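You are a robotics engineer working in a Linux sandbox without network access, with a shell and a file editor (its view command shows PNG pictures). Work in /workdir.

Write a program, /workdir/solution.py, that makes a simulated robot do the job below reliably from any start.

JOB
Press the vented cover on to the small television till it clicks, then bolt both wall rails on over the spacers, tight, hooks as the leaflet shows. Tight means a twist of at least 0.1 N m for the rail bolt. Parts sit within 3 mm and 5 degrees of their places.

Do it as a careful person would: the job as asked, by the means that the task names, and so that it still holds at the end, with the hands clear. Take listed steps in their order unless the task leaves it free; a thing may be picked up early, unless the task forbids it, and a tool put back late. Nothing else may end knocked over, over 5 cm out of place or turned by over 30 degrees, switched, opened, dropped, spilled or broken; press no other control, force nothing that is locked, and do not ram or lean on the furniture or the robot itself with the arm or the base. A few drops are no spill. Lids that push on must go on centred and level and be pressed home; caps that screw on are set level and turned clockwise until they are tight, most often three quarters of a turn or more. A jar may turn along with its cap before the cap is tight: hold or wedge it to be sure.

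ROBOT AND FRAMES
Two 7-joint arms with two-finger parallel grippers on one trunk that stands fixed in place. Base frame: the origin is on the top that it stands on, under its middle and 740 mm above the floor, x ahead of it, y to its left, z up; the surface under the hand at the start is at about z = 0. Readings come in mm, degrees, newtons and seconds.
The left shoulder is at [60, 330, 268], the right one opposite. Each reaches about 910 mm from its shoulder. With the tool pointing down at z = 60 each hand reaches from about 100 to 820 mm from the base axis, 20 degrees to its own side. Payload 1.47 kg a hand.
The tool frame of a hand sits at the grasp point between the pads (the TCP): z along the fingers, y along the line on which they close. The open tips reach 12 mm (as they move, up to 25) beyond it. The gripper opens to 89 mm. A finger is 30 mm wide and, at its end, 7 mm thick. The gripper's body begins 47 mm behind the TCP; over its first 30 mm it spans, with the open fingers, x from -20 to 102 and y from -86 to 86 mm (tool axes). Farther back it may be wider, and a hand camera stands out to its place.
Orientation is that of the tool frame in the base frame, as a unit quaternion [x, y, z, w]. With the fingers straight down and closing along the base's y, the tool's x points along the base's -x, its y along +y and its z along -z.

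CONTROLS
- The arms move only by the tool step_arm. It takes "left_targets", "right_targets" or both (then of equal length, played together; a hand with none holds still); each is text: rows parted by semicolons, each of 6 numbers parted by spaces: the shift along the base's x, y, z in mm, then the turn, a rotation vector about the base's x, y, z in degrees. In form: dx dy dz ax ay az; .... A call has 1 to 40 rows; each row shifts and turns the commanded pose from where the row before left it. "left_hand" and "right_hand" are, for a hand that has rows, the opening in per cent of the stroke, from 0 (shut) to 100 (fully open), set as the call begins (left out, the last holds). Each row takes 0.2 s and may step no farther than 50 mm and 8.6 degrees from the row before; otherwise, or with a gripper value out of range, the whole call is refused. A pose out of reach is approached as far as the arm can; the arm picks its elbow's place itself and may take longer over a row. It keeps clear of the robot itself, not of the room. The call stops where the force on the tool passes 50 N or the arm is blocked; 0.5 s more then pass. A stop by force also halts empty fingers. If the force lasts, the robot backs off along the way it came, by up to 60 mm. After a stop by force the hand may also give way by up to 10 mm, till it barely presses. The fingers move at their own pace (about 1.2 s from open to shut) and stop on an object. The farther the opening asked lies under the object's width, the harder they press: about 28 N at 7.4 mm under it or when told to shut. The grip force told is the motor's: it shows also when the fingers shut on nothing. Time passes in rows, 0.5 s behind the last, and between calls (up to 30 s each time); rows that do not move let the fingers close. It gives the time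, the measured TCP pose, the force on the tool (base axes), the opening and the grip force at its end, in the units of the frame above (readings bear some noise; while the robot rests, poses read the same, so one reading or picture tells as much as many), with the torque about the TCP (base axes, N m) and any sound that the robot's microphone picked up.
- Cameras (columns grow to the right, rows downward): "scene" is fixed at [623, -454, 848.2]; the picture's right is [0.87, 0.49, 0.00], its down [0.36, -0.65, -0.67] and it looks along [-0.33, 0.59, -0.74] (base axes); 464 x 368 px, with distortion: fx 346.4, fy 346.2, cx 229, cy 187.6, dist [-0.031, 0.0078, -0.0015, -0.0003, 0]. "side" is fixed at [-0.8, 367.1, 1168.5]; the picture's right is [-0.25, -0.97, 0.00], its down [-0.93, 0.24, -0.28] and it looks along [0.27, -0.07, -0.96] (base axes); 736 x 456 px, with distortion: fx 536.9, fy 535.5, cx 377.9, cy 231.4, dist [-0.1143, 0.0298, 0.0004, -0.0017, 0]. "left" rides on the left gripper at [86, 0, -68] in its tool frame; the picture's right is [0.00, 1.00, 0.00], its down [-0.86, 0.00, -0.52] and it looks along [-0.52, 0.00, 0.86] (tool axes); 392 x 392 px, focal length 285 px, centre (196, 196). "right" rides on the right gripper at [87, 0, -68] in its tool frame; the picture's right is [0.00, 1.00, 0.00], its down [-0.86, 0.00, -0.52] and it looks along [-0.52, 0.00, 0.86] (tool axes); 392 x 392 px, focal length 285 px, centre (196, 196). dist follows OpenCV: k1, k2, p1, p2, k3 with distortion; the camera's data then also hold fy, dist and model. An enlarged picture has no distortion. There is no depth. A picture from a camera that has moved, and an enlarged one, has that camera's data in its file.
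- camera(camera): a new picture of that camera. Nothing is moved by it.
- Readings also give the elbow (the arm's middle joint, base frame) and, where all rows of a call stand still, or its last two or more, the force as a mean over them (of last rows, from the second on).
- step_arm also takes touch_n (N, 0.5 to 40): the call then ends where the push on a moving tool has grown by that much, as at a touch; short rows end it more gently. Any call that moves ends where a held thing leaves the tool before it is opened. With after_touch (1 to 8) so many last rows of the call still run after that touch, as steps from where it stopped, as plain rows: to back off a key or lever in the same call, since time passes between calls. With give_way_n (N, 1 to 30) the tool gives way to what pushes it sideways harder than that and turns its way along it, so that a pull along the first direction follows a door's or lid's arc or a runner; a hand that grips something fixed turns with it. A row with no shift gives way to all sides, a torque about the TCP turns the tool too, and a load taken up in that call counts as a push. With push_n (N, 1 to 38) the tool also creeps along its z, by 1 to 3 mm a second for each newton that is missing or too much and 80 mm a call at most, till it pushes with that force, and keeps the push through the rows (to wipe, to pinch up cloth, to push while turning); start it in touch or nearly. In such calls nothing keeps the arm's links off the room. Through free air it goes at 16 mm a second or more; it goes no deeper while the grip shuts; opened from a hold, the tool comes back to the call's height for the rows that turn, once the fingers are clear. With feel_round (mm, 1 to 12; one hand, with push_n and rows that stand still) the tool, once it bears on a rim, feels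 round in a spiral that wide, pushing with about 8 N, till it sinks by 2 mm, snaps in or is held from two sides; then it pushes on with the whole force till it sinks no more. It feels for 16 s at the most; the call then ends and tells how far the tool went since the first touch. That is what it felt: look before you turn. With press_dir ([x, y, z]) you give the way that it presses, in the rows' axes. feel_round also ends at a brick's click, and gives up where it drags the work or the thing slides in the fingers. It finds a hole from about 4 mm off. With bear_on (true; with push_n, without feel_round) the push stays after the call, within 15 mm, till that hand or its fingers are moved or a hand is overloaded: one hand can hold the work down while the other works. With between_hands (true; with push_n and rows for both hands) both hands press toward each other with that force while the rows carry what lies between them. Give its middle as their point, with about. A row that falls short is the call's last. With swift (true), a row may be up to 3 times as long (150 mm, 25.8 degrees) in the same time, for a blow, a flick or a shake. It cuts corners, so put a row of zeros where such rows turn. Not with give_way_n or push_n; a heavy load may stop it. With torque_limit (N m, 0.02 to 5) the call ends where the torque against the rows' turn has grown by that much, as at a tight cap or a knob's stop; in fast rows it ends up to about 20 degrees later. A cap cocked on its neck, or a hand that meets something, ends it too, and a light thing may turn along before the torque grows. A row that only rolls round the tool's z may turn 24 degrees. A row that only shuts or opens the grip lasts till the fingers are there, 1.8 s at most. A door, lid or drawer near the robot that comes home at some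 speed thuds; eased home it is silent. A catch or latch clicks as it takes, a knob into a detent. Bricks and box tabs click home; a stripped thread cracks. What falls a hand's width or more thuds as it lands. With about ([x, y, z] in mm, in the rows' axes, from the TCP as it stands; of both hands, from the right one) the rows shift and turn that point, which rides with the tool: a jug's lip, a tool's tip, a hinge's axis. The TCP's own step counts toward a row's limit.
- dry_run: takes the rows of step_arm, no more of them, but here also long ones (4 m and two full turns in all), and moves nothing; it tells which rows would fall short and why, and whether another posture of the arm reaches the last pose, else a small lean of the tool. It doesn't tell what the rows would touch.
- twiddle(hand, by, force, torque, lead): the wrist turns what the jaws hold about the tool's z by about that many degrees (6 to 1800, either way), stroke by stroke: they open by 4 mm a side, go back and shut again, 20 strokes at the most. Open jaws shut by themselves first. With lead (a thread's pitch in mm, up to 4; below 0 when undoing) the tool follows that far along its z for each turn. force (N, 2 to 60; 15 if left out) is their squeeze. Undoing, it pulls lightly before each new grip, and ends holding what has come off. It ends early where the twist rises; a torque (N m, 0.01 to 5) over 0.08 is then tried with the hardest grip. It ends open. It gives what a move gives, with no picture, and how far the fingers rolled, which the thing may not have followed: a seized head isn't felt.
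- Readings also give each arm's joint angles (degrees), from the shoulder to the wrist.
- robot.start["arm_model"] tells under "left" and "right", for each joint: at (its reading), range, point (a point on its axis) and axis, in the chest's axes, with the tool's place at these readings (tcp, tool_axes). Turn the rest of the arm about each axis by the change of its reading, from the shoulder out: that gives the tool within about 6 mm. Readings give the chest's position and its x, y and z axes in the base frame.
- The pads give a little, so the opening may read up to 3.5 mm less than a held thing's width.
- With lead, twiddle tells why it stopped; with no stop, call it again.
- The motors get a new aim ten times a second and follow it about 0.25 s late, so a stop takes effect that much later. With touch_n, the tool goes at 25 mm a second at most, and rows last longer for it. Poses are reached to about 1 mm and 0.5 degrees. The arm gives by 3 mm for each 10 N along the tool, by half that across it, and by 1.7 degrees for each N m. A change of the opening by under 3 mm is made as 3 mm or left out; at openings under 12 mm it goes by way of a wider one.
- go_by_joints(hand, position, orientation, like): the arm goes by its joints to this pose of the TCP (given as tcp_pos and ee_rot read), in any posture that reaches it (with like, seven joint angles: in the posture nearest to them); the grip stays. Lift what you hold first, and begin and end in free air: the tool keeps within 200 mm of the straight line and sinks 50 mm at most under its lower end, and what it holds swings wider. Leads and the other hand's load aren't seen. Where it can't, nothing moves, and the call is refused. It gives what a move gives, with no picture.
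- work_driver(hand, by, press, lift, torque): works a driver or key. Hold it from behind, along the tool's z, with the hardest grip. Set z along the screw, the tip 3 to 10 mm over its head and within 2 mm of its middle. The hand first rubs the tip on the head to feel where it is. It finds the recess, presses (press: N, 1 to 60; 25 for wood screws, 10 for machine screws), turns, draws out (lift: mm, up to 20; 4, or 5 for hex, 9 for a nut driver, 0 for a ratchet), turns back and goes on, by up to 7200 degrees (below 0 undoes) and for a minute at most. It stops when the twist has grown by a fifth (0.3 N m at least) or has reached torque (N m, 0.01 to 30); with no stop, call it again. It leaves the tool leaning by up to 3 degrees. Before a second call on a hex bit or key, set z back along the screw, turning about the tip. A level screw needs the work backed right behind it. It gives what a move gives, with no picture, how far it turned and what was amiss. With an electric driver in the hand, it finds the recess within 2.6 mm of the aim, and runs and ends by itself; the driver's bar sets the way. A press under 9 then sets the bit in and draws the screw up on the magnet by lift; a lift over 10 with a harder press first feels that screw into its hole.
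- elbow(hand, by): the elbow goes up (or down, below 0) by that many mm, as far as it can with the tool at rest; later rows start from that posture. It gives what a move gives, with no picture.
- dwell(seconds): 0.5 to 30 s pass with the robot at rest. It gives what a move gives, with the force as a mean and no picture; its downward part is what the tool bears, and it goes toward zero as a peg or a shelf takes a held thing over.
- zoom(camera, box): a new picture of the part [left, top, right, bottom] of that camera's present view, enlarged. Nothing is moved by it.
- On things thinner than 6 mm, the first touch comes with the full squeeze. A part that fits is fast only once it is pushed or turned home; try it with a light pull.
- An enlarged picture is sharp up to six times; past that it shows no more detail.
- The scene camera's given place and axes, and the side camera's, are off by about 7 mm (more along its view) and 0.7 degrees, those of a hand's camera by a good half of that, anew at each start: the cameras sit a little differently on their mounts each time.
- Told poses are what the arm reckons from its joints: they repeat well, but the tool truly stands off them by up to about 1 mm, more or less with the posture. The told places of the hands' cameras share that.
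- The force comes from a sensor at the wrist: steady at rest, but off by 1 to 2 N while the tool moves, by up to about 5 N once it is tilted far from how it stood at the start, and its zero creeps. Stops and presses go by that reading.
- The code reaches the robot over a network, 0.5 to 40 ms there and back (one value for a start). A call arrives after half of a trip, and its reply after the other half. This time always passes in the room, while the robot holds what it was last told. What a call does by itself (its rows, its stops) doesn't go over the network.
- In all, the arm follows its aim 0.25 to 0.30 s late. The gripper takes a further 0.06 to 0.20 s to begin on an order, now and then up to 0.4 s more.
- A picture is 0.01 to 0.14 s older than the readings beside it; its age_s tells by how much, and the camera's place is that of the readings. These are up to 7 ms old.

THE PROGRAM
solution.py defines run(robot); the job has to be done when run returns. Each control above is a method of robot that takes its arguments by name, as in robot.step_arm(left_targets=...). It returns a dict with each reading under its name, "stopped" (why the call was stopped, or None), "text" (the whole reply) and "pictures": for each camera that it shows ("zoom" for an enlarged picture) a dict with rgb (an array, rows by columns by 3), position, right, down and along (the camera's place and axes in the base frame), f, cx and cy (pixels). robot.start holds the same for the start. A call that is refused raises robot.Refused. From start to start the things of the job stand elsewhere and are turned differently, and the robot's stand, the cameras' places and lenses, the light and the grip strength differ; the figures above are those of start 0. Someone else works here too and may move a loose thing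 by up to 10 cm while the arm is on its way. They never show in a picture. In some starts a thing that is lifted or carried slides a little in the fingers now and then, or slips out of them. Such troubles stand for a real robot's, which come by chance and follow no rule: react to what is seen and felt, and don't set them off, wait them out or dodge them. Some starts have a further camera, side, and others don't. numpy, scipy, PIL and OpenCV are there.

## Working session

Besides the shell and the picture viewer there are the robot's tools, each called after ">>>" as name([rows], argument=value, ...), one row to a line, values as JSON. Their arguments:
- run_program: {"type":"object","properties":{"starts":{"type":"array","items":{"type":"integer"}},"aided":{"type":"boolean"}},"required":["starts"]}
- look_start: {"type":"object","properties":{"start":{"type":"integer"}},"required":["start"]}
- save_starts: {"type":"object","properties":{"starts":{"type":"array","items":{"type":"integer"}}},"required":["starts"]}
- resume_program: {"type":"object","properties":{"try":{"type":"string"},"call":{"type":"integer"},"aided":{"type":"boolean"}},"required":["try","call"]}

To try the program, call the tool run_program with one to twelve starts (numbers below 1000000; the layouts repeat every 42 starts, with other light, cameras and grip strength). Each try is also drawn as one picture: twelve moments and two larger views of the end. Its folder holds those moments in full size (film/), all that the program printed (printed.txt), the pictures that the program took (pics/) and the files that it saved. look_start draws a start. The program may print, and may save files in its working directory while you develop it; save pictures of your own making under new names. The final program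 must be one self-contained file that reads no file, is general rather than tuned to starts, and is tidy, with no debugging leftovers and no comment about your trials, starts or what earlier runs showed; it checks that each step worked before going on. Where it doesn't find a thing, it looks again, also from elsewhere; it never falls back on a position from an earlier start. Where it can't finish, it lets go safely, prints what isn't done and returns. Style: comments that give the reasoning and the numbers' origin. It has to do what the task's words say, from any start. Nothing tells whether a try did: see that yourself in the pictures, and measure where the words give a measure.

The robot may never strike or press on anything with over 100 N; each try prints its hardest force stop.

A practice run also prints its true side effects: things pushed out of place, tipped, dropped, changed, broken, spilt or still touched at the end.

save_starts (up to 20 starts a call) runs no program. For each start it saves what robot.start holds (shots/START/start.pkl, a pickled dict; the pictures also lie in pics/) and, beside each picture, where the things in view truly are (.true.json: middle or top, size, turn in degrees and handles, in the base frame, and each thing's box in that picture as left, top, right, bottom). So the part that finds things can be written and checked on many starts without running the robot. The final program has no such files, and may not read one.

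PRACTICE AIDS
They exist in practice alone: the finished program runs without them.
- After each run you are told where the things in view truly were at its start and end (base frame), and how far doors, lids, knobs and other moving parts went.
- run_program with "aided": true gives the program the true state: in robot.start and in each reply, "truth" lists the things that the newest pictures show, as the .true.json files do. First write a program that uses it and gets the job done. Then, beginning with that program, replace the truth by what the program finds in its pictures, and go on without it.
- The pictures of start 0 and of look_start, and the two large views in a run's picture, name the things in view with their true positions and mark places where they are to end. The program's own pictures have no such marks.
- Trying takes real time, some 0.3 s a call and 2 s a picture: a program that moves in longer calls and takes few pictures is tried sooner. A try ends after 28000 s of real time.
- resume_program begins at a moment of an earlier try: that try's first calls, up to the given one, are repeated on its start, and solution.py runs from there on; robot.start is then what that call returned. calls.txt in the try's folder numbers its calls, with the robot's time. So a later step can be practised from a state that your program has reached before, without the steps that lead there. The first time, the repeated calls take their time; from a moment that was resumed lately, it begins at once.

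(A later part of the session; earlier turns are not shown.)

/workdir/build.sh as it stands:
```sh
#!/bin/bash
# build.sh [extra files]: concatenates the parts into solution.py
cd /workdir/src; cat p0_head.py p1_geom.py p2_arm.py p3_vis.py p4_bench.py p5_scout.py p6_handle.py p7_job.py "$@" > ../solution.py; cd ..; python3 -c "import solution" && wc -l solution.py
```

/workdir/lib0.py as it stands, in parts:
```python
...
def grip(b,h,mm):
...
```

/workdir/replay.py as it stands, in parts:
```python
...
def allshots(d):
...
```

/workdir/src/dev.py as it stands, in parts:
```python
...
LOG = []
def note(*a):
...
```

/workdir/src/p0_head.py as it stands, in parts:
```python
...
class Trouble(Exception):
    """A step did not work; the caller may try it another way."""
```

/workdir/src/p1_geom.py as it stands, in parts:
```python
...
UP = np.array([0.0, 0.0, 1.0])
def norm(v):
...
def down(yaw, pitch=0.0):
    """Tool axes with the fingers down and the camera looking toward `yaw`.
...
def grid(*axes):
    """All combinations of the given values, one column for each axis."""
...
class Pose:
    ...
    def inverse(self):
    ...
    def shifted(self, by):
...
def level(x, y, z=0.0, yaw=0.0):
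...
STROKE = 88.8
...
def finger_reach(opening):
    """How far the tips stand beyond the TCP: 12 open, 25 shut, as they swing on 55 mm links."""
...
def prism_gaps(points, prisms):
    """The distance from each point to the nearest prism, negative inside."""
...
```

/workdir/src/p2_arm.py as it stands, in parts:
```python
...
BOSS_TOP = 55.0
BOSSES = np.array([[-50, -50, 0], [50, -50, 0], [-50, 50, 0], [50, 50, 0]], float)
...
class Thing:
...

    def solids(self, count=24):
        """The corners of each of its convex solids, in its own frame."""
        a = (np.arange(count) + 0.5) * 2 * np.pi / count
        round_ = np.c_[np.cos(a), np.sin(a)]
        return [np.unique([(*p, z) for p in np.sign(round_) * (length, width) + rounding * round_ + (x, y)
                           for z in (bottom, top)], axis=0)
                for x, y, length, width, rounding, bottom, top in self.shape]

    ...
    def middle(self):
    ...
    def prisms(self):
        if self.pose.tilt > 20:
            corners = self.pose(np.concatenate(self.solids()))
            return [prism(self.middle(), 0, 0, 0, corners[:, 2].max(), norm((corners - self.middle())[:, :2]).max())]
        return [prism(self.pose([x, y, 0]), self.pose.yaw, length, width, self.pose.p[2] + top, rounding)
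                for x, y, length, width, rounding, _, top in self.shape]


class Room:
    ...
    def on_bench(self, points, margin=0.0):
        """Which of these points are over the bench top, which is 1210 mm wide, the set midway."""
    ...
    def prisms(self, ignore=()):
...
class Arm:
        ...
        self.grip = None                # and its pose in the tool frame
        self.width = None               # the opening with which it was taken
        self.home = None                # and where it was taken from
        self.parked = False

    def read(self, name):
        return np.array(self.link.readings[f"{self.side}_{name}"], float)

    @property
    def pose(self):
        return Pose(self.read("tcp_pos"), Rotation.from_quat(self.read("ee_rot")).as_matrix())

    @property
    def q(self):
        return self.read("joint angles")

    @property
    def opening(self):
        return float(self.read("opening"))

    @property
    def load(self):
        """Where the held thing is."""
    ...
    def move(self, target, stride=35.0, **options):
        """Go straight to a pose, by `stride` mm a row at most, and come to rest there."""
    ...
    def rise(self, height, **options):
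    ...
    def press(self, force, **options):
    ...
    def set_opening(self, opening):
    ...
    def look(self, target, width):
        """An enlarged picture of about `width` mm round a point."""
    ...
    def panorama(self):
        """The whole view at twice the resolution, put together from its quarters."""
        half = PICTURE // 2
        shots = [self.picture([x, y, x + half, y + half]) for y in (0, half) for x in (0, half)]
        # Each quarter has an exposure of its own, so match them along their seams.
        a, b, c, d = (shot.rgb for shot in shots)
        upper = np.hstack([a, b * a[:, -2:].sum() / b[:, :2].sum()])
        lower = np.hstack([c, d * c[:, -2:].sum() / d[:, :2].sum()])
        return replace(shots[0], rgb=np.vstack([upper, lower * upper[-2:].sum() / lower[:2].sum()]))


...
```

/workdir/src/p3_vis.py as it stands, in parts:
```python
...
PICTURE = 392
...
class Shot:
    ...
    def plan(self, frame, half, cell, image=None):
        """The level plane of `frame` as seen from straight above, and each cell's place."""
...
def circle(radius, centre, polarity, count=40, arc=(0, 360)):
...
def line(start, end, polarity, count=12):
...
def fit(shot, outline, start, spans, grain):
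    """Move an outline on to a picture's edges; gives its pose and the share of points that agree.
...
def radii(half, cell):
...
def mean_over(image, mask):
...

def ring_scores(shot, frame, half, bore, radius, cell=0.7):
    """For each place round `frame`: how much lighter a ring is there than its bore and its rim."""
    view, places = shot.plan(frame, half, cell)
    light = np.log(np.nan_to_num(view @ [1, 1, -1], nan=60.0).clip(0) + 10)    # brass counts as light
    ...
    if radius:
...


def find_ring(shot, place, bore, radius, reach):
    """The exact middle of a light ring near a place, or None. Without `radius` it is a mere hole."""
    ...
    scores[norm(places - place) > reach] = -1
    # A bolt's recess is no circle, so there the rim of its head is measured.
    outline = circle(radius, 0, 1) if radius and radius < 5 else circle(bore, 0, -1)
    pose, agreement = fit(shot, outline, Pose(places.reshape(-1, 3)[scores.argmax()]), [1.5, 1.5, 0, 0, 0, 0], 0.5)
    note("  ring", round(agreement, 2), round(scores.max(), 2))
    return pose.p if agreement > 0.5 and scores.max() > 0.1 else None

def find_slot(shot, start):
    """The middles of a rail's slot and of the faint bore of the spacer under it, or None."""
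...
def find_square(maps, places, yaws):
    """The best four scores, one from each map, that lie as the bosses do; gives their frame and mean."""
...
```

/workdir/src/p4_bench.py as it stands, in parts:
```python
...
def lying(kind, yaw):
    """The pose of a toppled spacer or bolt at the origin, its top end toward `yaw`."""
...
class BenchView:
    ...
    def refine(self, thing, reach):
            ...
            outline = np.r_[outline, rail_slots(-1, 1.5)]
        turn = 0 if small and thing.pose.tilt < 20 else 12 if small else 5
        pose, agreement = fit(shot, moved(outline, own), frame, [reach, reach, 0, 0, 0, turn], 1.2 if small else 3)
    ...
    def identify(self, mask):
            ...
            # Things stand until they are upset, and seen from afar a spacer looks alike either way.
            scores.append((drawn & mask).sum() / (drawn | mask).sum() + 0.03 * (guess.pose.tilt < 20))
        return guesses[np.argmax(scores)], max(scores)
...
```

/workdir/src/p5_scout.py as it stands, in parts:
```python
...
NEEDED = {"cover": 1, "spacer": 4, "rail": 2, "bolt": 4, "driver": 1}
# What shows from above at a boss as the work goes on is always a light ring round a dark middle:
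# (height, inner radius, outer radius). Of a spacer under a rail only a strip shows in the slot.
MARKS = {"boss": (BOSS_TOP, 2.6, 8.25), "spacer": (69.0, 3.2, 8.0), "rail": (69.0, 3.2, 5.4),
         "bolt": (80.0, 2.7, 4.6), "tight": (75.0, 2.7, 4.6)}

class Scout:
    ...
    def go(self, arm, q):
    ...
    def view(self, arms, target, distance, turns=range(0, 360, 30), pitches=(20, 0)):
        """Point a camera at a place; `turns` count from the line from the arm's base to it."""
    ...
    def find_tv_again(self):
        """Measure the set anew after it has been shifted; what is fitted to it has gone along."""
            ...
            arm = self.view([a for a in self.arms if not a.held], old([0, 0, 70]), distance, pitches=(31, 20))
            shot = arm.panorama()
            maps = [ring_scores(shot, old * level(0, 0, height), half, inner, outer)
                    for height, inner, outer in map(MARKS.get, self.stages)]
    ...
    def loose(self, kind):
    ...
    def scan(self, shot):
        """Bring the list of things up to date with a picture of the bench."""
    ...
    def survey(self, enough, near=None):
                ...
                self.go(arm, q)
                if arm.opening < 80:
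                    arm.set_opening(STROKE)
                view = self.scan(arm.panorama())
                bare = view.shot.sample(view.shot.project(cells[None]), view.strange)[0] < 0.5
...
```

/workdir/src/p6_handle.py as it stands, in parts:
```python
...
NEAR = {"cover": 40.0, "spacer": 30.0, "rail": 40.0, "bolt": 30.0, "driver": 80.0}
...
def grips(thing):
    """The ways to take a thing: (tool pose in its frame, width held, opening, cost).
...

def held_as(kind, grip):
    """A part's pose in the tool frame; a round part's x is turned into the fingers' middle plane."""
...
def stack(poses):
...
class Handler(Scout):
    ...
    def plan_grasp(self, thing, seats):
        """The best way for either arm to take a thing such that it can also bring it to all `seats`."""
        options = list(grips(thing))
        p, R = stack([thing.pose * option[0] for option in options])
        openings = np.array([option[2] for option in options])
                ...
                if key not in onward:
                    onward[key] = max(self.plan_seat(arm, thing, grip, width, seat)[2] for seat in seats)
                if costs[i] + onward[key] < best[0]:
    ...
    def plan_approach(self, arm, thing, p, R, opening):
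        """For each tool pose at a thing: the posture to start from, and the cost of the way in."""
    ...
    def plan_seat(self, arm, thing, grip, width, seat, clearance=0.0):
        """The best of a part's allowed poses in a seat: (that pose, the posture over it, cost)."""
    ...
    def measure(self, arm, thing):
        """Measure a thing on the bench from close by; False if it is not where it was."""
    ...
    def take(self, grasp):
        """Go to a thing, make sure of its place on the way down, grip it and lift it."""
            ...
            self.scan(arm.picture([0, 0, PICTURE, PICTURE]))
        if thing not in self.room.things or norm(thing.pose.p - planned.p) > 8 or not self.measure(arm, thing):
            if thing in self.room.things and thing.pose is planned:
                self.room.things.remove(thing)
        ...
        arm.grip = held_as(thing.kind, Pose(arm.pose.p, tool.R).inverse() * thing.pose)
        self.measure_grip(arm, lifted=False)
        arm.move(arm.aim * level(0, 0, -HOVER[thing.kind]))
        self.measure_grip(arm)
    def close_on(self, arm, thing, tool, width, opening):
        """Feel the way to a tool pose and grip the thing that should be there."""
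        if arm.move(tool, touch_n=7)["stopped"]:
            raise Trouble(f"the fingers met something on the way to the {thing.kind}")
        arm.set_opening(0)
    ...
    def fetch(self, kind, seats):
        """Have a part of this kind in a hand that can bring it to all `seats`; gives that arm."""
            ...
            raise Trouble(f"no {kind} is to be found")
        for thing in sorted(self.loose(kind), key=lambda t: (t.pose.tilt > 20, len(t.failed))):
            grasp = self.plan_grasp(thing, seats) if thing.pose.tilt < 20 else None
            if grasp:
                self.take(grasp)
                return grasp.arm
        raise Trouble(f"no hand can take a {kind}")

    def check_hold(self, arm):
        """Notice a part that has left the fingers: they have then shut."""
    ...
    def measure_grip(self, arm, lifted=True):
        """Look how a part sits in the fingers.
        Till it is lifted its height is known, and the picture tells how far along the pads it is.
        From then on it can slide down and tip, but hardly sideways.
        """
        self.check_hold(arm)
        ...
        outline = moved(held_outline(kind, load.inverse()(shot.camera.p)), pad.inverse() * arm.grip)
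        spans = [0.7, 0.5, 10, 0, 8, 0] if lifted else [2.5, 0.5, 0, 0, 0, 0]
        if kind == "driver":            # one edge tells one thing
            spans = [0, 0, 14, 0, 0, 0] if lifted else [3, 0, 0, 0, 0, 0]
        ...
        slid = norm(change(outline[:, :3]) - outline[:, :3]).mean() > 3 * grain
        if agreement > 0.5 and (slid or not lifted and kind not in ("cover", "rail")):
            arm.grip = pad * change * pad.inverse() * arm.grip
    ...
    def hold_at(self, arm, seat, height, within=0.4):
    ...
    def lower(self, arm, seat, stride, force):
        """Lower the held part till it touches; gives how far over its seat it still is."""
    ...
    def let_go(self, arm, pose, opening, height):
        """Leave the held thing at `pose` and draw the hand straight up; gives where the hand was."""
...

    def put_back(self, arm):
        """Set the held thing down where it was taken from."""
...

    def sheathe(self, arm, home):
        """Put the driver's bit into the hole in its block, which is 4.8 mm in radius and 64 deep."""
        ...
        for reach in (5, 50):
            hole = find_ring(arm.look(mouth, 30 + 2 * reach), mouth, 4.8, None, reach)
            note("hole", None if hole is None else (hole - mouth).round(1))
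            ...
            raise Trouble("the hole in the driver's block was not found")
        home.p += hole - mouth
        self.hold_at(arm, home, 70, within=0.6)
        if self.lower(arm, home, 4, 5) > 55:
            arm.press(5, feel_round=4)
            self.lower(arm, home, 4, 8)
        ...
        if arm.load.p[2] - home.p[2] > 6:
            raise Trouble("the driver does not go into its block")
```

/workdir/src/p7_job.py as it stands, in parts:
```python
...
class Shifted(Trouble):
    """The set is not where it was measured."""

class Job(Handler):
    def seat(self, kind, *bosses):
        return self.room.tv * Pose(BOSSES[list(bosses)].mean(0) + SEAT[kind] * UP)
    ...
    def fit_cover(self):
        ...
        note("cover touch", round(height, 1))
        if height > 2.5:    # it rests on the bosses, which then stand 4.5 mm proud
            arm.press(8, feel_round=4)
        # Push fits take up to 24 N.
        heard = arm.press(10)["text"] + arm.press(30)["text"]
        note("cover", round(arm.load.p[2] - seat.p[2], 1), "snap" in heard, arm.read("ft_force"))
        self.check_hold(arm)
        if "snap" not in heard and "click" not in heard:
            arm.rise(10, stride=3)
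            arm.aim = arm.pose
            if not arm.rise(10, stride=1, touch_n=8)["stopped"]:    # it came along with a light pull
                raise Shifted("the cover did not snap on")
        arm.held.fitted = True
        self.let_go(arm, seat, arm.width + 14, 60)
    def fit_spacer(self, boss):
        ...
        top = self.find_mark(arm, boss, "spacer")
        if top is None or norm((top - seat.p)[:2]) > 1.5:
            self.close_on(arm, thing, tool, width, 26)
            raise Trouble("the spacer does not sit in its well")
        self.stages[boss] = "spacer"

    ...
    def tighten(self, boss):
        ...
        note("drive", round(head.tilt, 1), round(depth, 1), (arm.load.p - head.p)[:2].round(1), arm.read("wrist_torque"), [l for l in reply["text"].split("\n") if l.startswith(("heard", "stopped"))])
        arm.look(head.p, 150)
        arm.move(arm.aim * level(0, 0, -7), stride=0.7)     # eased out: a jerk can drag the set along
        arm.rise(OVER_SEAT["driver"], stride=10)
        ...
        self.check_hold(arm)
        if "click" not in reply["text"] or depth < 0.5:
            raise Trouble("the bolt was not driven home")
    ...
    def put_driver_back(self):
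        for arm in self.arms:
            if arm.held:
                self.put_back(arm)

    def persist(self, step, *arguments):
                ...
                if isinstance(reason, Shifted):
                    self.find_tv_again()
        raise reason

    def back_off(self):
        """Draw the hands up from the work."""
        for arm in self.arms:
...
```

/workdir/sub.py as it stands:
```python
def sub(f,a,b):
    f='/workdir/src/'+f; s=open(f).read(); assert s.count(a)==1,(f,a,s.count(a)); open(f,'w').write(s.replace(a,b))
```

View /workdir/v/a.png

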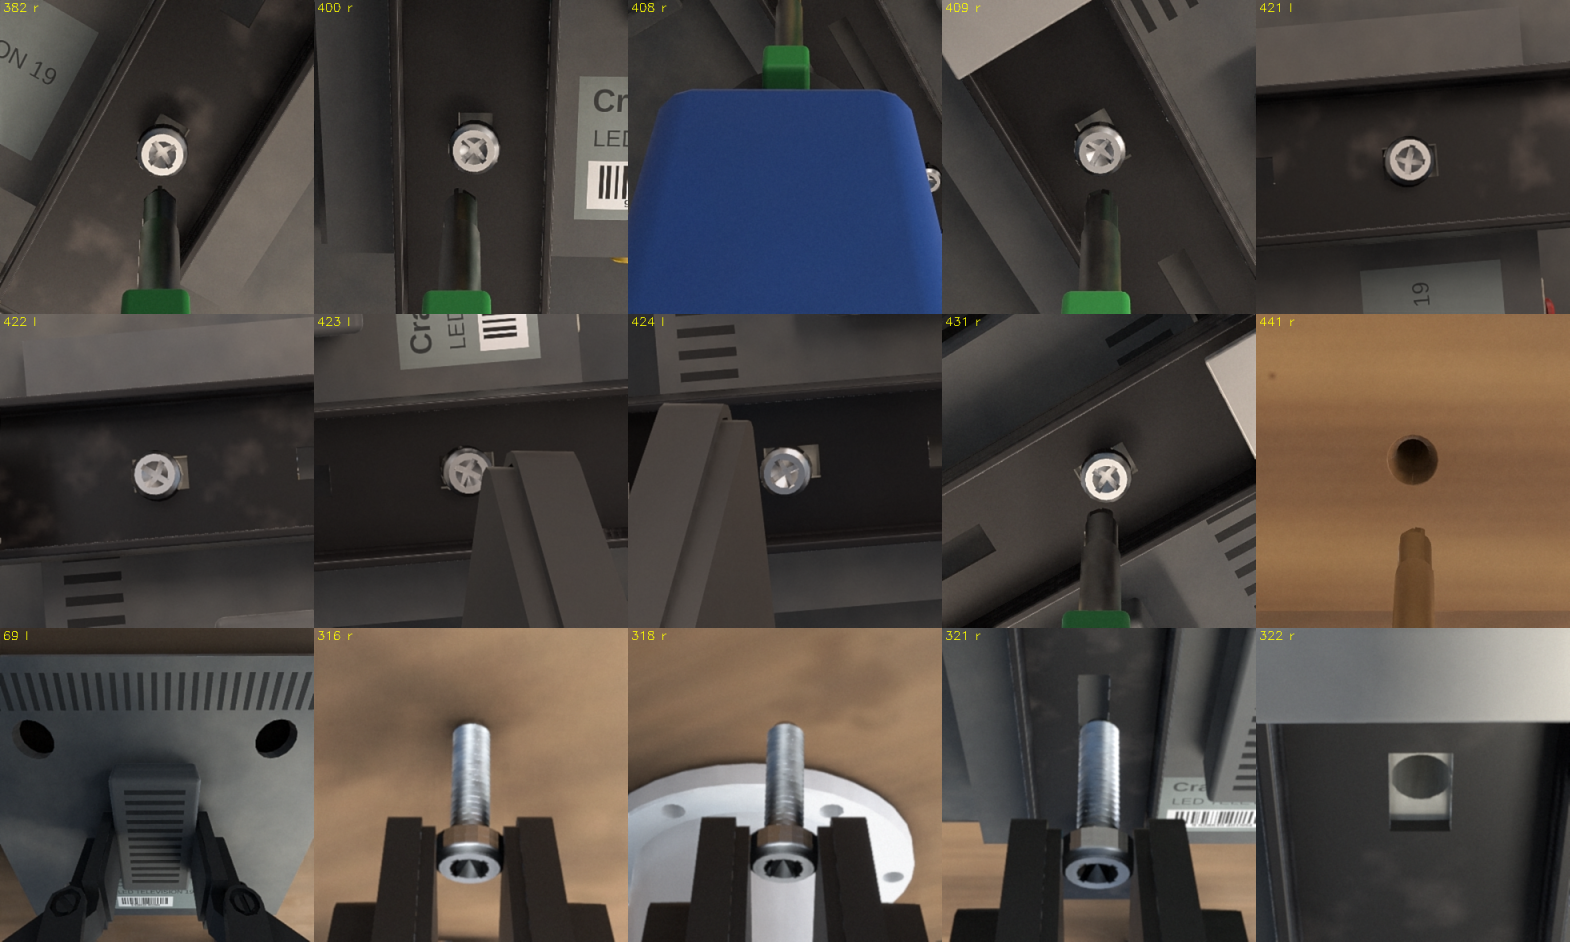

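```bash
cd /workdir && python3 - <<'E'
from sub import sub
sub('p3_vis.py','''    # A bolt's recess is no circle, so there the rim of its head is measured.
    outline = circle(radius, 0, 1) if radius and radius < 5 else circle(bore, 0, -1)
    pose, agreement = fit(shot, outline, Pose(places.reshape(-1, 3)[scores.argmax()]), [1.5, 1.5, 0, 0, 0, 0], 0.5)
''','''    outlines = [circle(bore, 0, -1)]
    if radius and radius < 5:   # a bolt: its recess is no circle, and its chamfer may be lit or dark
        outlines = [circle(radius, 0, 1), circle(5.5, -UP, 1), np.r_[circle(radius, 0, 1), circle(5.5, -UP, 1)]]
    start = Pose(places.reshape(-1, 3)[scores.argmax()])
    pose, agreement = max((fit(shot, outline, start, [1.5, 1.5, 0, 0, 0, 0], 0.5) for outline in outlines),
                          key=lambda result: result[1])
''')
sub('p5_scout.py','''            shot = arm.panorama()
            maps''','''            shot = arm.panorama()
            maps''')
sub('p5_scout.py','''                if arm.opening < 80:
                    arm.set_opening(STROKE)
                view''','''                view''')
sub('p2_arm.py','''        half = PICTURE // 2
''','''        if not self.held and self.opening < 80:
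            self.set_opening(STROKE)
        half = PICTURE // 2
''')
f='p6_handle.py'
sub(f,'''def held_as(''','''def lying_grips(thing):
    """The ways to take a toppled spacer or bolt such that a quarter turn of the hand stands it up.

    The hand lies nearly flat either when it takes the part or when it sets it down. The places
    given for a corner of the pads keep them 1.3 mm over the bench both times.
    """
    width, ways = {"spacer": (16, [(180, 70, 15, (6.7, 0, 29.5)), (0, -20, -15, (6.7, 0, 11.6))]),
                   "bolt": (11, [(180, 60, 15, (4.8, 0, 27.5)), (0, -20, -15, (4.2, 0, 22.0))])}[thing.kind]
    for rank, (yaw, pitch, corner, place) in enumerate(ways):
        R = down(yaw, pitch)
        yield Pose(place - R @ [corner, 0, finger_reach(width)], R), width, width + 14, rank


def held_as(''')
sub(f,'''        options = list(grips(thing))
''','''        options = list(lying_grips(thing) if thing.toppled else grips(thing))
''')
sub(f,'''max(self.plan_seat(arm, thing, grip, width, seat)[2] for seat in seats)''','''max((self.plan_seat(arm, thing, grip, width, seat)[2] for seat in seats), default=0)''')
sub(f,'''        if thing not in self.room.things or norm(thing.pose.p - planned.p) > 8 or not self.measure(arm, thing):
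''','''        moved_by = norm(thing.pose([[0, 0, 0], [0, 0, 25]]) - planned([[0, 0, 0], [0, 0, 25]])).max()
        if thing not in self.room.things or moved_by > 8 or not self.measure(arm, thing):
''')
sub(f,'''        self.measure_grip(arm, lifted=False)
''','''        arm.grip.p[1] = 0       # the fingers have centred it
        if thing.kind not in ("cover", "rail") and not thing.toppled:
            self.measure_grip(arm, lifted=False)
''')
sub(f,'''        if arm.move(tool, touch_n=7)["stopped"]:
''','''        if arm.move(tool, touch_n=7)["stopped"] and norm(arm.pose.p - tool.p) > 3:
''')
sub(f,'''        for thing in sorted(self.loose(kind), key=lambda t: (t.pose.tilt > 20, len(t.failed))):
            grasp = self.plan_grasp(thing, seats) if thing.pose.tilt < 20 else None
            if grasp:
                self.take(grasp)
                return grasp.arm
        raise Trouble(f"no hand can take a {kind}")
''','''        for second_look in (False, True):
            for thing in sorted(self.loose(kind), key=lambda t: (t.toppled, len(t.failed))):
                if second_look:     # from afar a part may seem toppled or hemmed in when it is not
                    self.scan(self.view(self.arms, thing.middle(), 260, pitches=(10, 25)).panorama())
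                if thing not in self.room.things or thing.toppled and not second_look:
                    continue
                grasp = self.plan_grasp(thing, [] if thing.toppled else seats)
                if grasp:
                    self.take(grasp)
                    if not thing.toppled:
                        return grasp.arm
                    self.set_down(grasp.arm)
                    return self.fetch(kind, seats)
        raise Trouble(f"no hand can take a {kind}")
''')
sub(f,'''        spans = [0.7, 0.5, 10, 0, 8, 0] if lifted else [2.5, 0.5, 0, 0, 0, 0]
''','''        spans = [0, 0.5, 10, 0, 8, 0] if lifted else [2.5, 0.5, 0, 0, 0, 0]
''')
sub(f,'''(slid or not lifted and kind not in ("cover", "rail")):''','''(slid or not lifted):''')
sub(f,'''        From then on it can slide down and tip, but hardly sideways.
''','''        From then on it can slide down and tip. One picture cannot tell that from a slide along the
        pads, which its weight does not cause.
''')
a=open('src/'+f).read(); i=a.index('    def put_back('); j=a.index('    def sheathe(')
a=a[:i]+'''    def set_down(self, arm):
        """Put the held thing where it was taken from, or a small part upright on a free spot near that."""
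        thing, places, opening = arm.held, [arm.home], arm.width + 12
        if thing.kind in ("spacer", "bolt"):
            spots = arm.home.p * [1, 1, 0] + np.column_stack(grid(*[range(-300, 301, 50)] * 2, [0]))
            spots = spots[self.room.on_bench(spots, 80) & (prism_gaps(spots, self.room.prisms([thing])) > 45)]
            spots = spots[np.argsort(norm(spots - arm.home.p))[:20]]
            places = [level(*spot, yaw) for spot in spots for yaw in range(0, 360, 30)] or places
        q, costs = self.plan_approach(arm, thing, *stack([place * arm.grip.inverse() for place in places]), opening)
        costs += norm(stack(places)[0] - arm.home.p) / 100
        if np.isinf(costs.min()):
            raise Trouble(f"the {thing.kind} cannot be set down")
        place = places[costs.argmin()]
        self.go(arm, q[costs.argmin()])
        self.measure_grip(arm)
        if thing.kind == "driver":
            place = self.sheathe(arm, place)
        else:
            self.hold_at(arm, place, 15, within=2)
            self.lower(arm, place, 1, 2.5)
        self.let_go(arm, place, opening, NEAR[thing.kind] + 20)

'''+a[j:]
open('src/'+f,'w').write(a)
sub(f,'''        home.p += hole - mouth
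''','''        home = home.shifted(hole - mouth)
''')
sub(f,'''        if self.lower(arm, home, 4, 5) > 55:
''','''        if self.lower(arm, home, 4, 5) > 6:     # the tip or the bit's shoulder is on the rim
''')
sub(f,'''            raise Trouble("the driver does not go into its block")
''','''            raise Trouble("the driver does not go into its block")
        return home
''')
sub('p2_arm.py','''    def solids(self''','''    @property
    def toppled(self):
        return self.pose.tilt > 20

    def solids(self''')
sub('p2_arm.py','''        if self.pose.tilt > 20:
            corners''','''        if self.toppled:
            corners''')
sub('p4_bench.py','turn = 0 if small and thing.pose.tilt < 20 else 12 if small else 5','turn = 12 if thing.toppled else 0 if small else 5')
sub('p4_bench.py','0.03 * (guess.pose.tilt < 20)','0.03 * (not guess.toppled)')
f='p7_job.py'
sub(f,'''        if height > 2.5:    # it rests on the bosses, which then stand 4.5 mm proud
            arm.press(8, feel_round=4)
        # Push fits take up to 24 N.
        heard = arm.press(10)["text"] + arm.press(30)["text"]
        note("cover", round(arm.load.p[2] - seat.p[2], 1), "snap" in heard, arm.read("ft_force"))
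        self.check_hold(arm)
        if "snap" not in heard and "click" not in heard:
            arm.rise(10, stride=3)
            arm.aim = arm.pose
            if not arm.rise(10, stride=1, touch_n=8)["stopped"]:    # it came along with a light pull
                raise Shifted("the cover did not snap on")
''','''        # Push fits take up to 24 N. If 30 do nothing, the cover rests on something: feel for its seat.
        snapped = any(hears(arm.press(force, **options), "snap", "click")
                      for force, options in ((10, {}), (30, {}), (8, {"feel_round": 4}), (30, {})))
        note("cover", round(arm.load.p[2] - seat.p[2], 1), snapped, arm.read("ft_force"))
        self.check_hold(arm)
        if not snapped:
            arm.rise(10, stride=3)      # the arm's give under that push
            arm.aim = arm.pose
            if not arm.rise(10, stride=1, touch_n=8)["stopped"]:    # it came along with a light pull
                raise Shifted("the cover did not snap on")
''')
sub(f,'''class Job(Handler):
''','''def hears(reply, *sounds):
    return any(line.startswith("heard") and sound in line for line in reply["text"].splitlines() for sound in sounds)


class Job(Handler):
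''')
sub(f,'''"click" not in reply["text"] or''','''not hears(reply, "click") or''')
sub(f,'''        if top is None or norm((top - seat.p)[:2]) > 1.5:
            self.close_on(arm, thing, tool, width, 26)
            raise Trouble("the spacer does not sit in its well")
''','''        if top is None or norm((top - seat.p)[:2]) > 2.2:   # one that stands 4.5 mm high shows 2.7 mm off
            self.close_on(arm, thing, tool, width, 26)
            raise Shifted("the spacer does not sit in its well")
''')
sub(f,'''        arm.look(head.p, 150)
        arm.move(arm.aim''','''        arm.move(arm.aim''')
sub(f,'''        arm.look(head.p, 150)
''','')
sub(f,'''            if arm.held:
                self.put_back(arm)
''','''            if arm.held:
                self.set_down(arm)
''')
sub(f,'''                    self.put_back(arm)
''','''                    self.set_down(arm)
''')
sub(f,'''                    self.find_tv_again()
''','''                    self.find_tv_again()
                for arm in self.arms:
                    if arm.held and attempt % 3 == 2:
                        self.set_down(arm)
''')
E
./build.sh dev.py && cat > /tmp/t4.py <<'E'
import sys; sys.path.insert(0,'/workdir')
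from replay import *
for k in('spacer','bolt'):
    t=Thing(k,lying(k,0))
    for tool,w,o,c in lying_grips(t):
        cs=np.array([[x,0,finger_reach(w)] for x in(-15,15)]); print(k,(t.pose*tool)(cs).round(1).tolist(),tool(cs).round(1).tolist(),round(180-(t.pose*tool).tilt))
for d in ('108','110'):
    d='/workdir/runs/020_start'+d; st,log,tv,SS=allshots(d); SH={x[0]:x for x in SS}
    for l in open(d+'/notes.txt'):
        w=l.split()
        if w[1]=='mark' and w[3] in('bolt','tight'):
            S.LOG.clear(); h,a,b=MARKS[w[3]]; place=tv(BOSSES[int(w[2])]+h*UP); f=find_ring(SH[int(w[0])][2],place,a,b,12)
            print(l.strip(),None if f is None else (f-place)[:2].round(1),S.LOG[0][1:2])
E
python3 /tmp/t4.py
```

```text
1855 solution.py
spacer [[1.3, 0.0, 11.6], [29.5, 0.0, 1.3]] [[-3.6, 0.0, 1.3], [6.7, 0.0, 29.5]] 20
spacer [[11.6, 0.0, 1.3], [1.3, 0.0, 29.5]] [[6.7, 0.0, 11.6], [-21.5, 0.0, 1.3]] 70
bolt [[0.4, 0.0, 13.3], [27.9, 0.0, 1.3]] [[-10.2, 0.0, 1.5], [4.8, 0.0, 27.5]] 24
bolt [[22.3, 0.0, 1.3], [8.9, 0.0, 28.2]] [[4.2, 0.0, 22.0], [-24.0, 0.0, 11.7]] 64
288 mark 0 bolt [ 1.2 -0. ] None (0.28,)
316 mark 1 bolt [0.5 0.1] [0.5 0.1] (0.78,)
339 mark 2 bolt [ 0.7 -0.3] [ 0.8 -0.2] (0.85,)
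366 mark 3 bolt [0.6 0. ] [0.8 0.1] (0.88,)
382 mark 0 bolt [ 1.  -0.6] [ 0.9 -0.6] (1.0,)
391 mark 1 bolt [ 1.1 -0.4] [ 1.1 -0.4] (1.0,)
400 mark 2 bolt [ 1.3 -1.1] [ 1.3 -0.8] (0.93,)
409 mark 3 bolt None None (0.28,)
421 mark 0 tight [0.4 0.3] [0.7 1.3] (1.0,)
422 mark 1 tight [0.4 0.4] None (0.2,)
423 mark 2 tight None None (0.38,)
424 mark 3 bolt [-0.1 -0.1] None (0.2,)
431 mark 3 bolt [ 0.5 -1.4] [ 0.9 -0.1] (1.0,)
257 mark 0 bolt [-0.3 -0.4] None (0.25,)
282 mark 1 bolt [-0.4  0. ] None (0.25,)
304 mark 2 bolt [ 0.1 -0.2] [ 0.4 -0.1] (0.95,)
338 mark 3 bolt [ 0.2 -0.4] [ 0.2 -0.4] (0.82,)
357 mark 0 bolt [ 0.2 -0. ] [ 0.2 -0. ] (1.0,)
369 mark 1 bolt [ 0.  -0.4] [ 0.  -0.4] (0.93,)
379 mark 2 bolt [ 0.5 -1. ] [ 0.6 -0.7] (1.0,)
388 mark 3 bolt [-0.2 -0.4] [-0.2 -0. ] (0.95,)
```

```bash
cd /workdir && python3 - <<'E'
from sub import sub
a=open('src/p3_vis.py').read(); i=a.index('def ring_scores('); j=a.index('def find_slot(')
a=a[:i]+'''def ring_scores(shot, frame, half, inner, outer, cell=0.7):
    """For each place round `frame`: how much lighter a ring is there than its middle and its rim.

    A mere hole has no `outer` radius, and a light spot no `inner` one.
    """
    view, places = shot.plan(frame, half, cell)
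    light = np.log(np.nan_to_num(view @ [1, 1, -1], nan=60.0).clip(0) + 10)    # brass counts as light
    edge = outer or inner + 3
    r = radii(cell * np.ceil((edge + 3) / cell), cell)
    ring = mean_over(light, (r > inner + 0.5) & (r < edge - 0.5))
    scores = [ring - mean_over(light, r < inner - 0.5)] if inner else []
    if outer:       # each quarter of the rim has to be darker, as it is not along a mere edge
        rim, offsets = (r > outer + 0.5) & (r < outer + 3), np.indices(r.shape) - len(r) // 2
        quarters = [mean_over(light, rim & (sign * o > abs(other))) for o, other in (offsets, offsets[::-1]) for sign in (-1, 1)]
        scores.append(2 * ring - np.max(quarters, 0) - np.mean(quarters, 0))
    return np.min(scores, 0), places


def find_ring(shot, place, inner, outer, reach):
    """The exact middle of such a ring within `reach` of a place, or None."""
    scores, places = ring_scores(shot, Pose(place), reach + 12, inner, outer, 0.35)
    scores[norm(places - place) > reach] = -1
    start = Pose(places.reshape(-1, 3)[scores.argmax()])
    # The light spot is a bolt's head, and its 1 mm chamfer may be lit or dark.
    outlines = [circle(inner, 0, -1)] if inner else [circle(outer - 1, 0, 1), circle(outer, -UP, 1)]
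    pose, agreement = max((fit(shot, outline, start, [1.5, 1.5, 0, 0, 0, 0], 0.5) for outline in outlines),
                          key=lambda result: result[1])
    note("  ring", round(agreement, 2), round(scores.max(), 2))
    return pose.p if agreement > 0.45 and scores.max() > 0.1 else None


'''+a[j:]
open('src/p3_vis.py','w').write(a)
sub('p5_scout.py','''# What shows from above at a boss as the work goes on is always a light ring round a dark middle:
# (height, inner radius, outer radius). Of a spacer under a rail only a strip shows in the slot.
MARKS = {"boss": (BOSS_TOP, 2.6, 8.25), "spacer": (69.0, 3.2, 8.0), "rail": (69.0, 3.2, 5.4),
         "bolt": (80.0, 2.7, 4.6), "tight": (75.0, 2.7, 4.6)}''','''# What shows from above at a boss as the work goes on is always a light ring or spot:
# (height, inner radius, outer radius). Of a spacer under a rail only a patch shows in the slot.
MARKS = {"boss": (BOSS_TOP, 2.6, 8.25), "spacer": (69.0, 3.2, 8.0), "rail": (69.0, 0, 5.5),
         "bolt": (80.0, 0, 5.5), "tight": (75.0, 0, 5.5)}''')
sub('p6_handle.py','mouth, 4.8, None, reach','mouth, 4.8, 0, reach')
E
./build.sh dev.py && cat > /tmp/t4.py <<'E'
import sys; sys.path.insert(0,'/workdir')
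from replay import *
import collections
R=collections.defaultdict(list)
for d in sorted(glob.glob('/workdir/runs/020_*')):
    st,log,tv,SS=allshots(d); SH={x[0]:x for x in SS}
    for l in open(d+'/notes.txt'):
        w=l.split()
        if w[1]=='mark' and w[3]!='rail':
            S.LOG.clear(); h,a,b=MARKS[w[3]]; place=tv(BOSSES[int(w[2])]+h*UP); f=find_ring(SH[int(w[0])][2],place,a,b,12 if h>70 else 5)
            R[w[3]].append((round(float(S.LOG[0][2]),2),S.LOG[0][1],None if f is None else round(float(norm(f-place)),1),d[-3:],w[0]))
    shot=[x[2] for x in SS][1]; frame=level(*tv.p[:2],55); sc,pl=ring_scores(shot,frame,110,2.6,8.25); sq,s=find_square([sc]*4,pl,range(-30,31)); print(d[-3:],(sq.p-frame.p).round(1),s)
for k,v in R.items(): print(k,len(v),sorted(v)[:4],sorted(v,key=lambda a:a[1])[:3],max(a[2] or 0 for a in v))
E
python3 /tmp/t4.py
```

```text
1860 solution.py
108 [-0.8 -0.8  0. ] 0.6708625757041022
109 [-0.1 -0.1  0. ] 0.7142379429030046
110 [ 0.6 -0.8  0. ] 0.6785539369224936
111 [-0.1  0.6  0. ] 0.6818118146700842
boss 14 [(0.35, 1.0, 0.6, '108', '144'), (0.49, 1.0, 0.1, '108', '115'), (0.66, 1.0, 0.5, '109', '171'), (0.67, 1.0, 0.3, '110', '167')] [(0.49, 1.0, 0.1, '108', '115'), (0.35, 1.0, 0.6, '108', '144'), (1.29, 1.0, 0.2, '108', '173')] 2.5
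spacer 19 [(0.8, 0.95, 0.8, '108', '153'), (0.86, 1.0, 4.7, '111', '135'), (0.88, 1.0, 0.2, '108', '123'), (0.96, 1.0, 1.4, '110', '172')] [(1.07, 0.8, 0.8, '110', '222'), (0.8, 0.95, 0.8, '108', '153'), (1.21, 0.97, 0.7, '109', '255')] 4.7
bolt 21 [(1.19, 0.95, 0.5, '110', '304'), (1.21, 0.9, 0.6, '109', '314'), (1.65, 0.9, 0.2, '110', '282'), (1.68, 0.82, 0.5, '110', '338')] [(1.84, 0.75, 0.6, '108', '316'), (1.79, 0.8, 0.9, '109', '342'), (1.92, 0.82, 0.8, '108', '424')] 1.5
tight 3 [(1.54, 0.53, 1.6, '108', '423'), (1.66, 1.0, 1.5, '108', '421'), (1.91, 1.0, 1.6, '108', '422')] [(1.54, 0.53, 1.6, '108', '423'), (1.66, 1.0, 1.5, '108', '421'), (1.91, 1.0, 1.6, '108', '422')] 1.6
```

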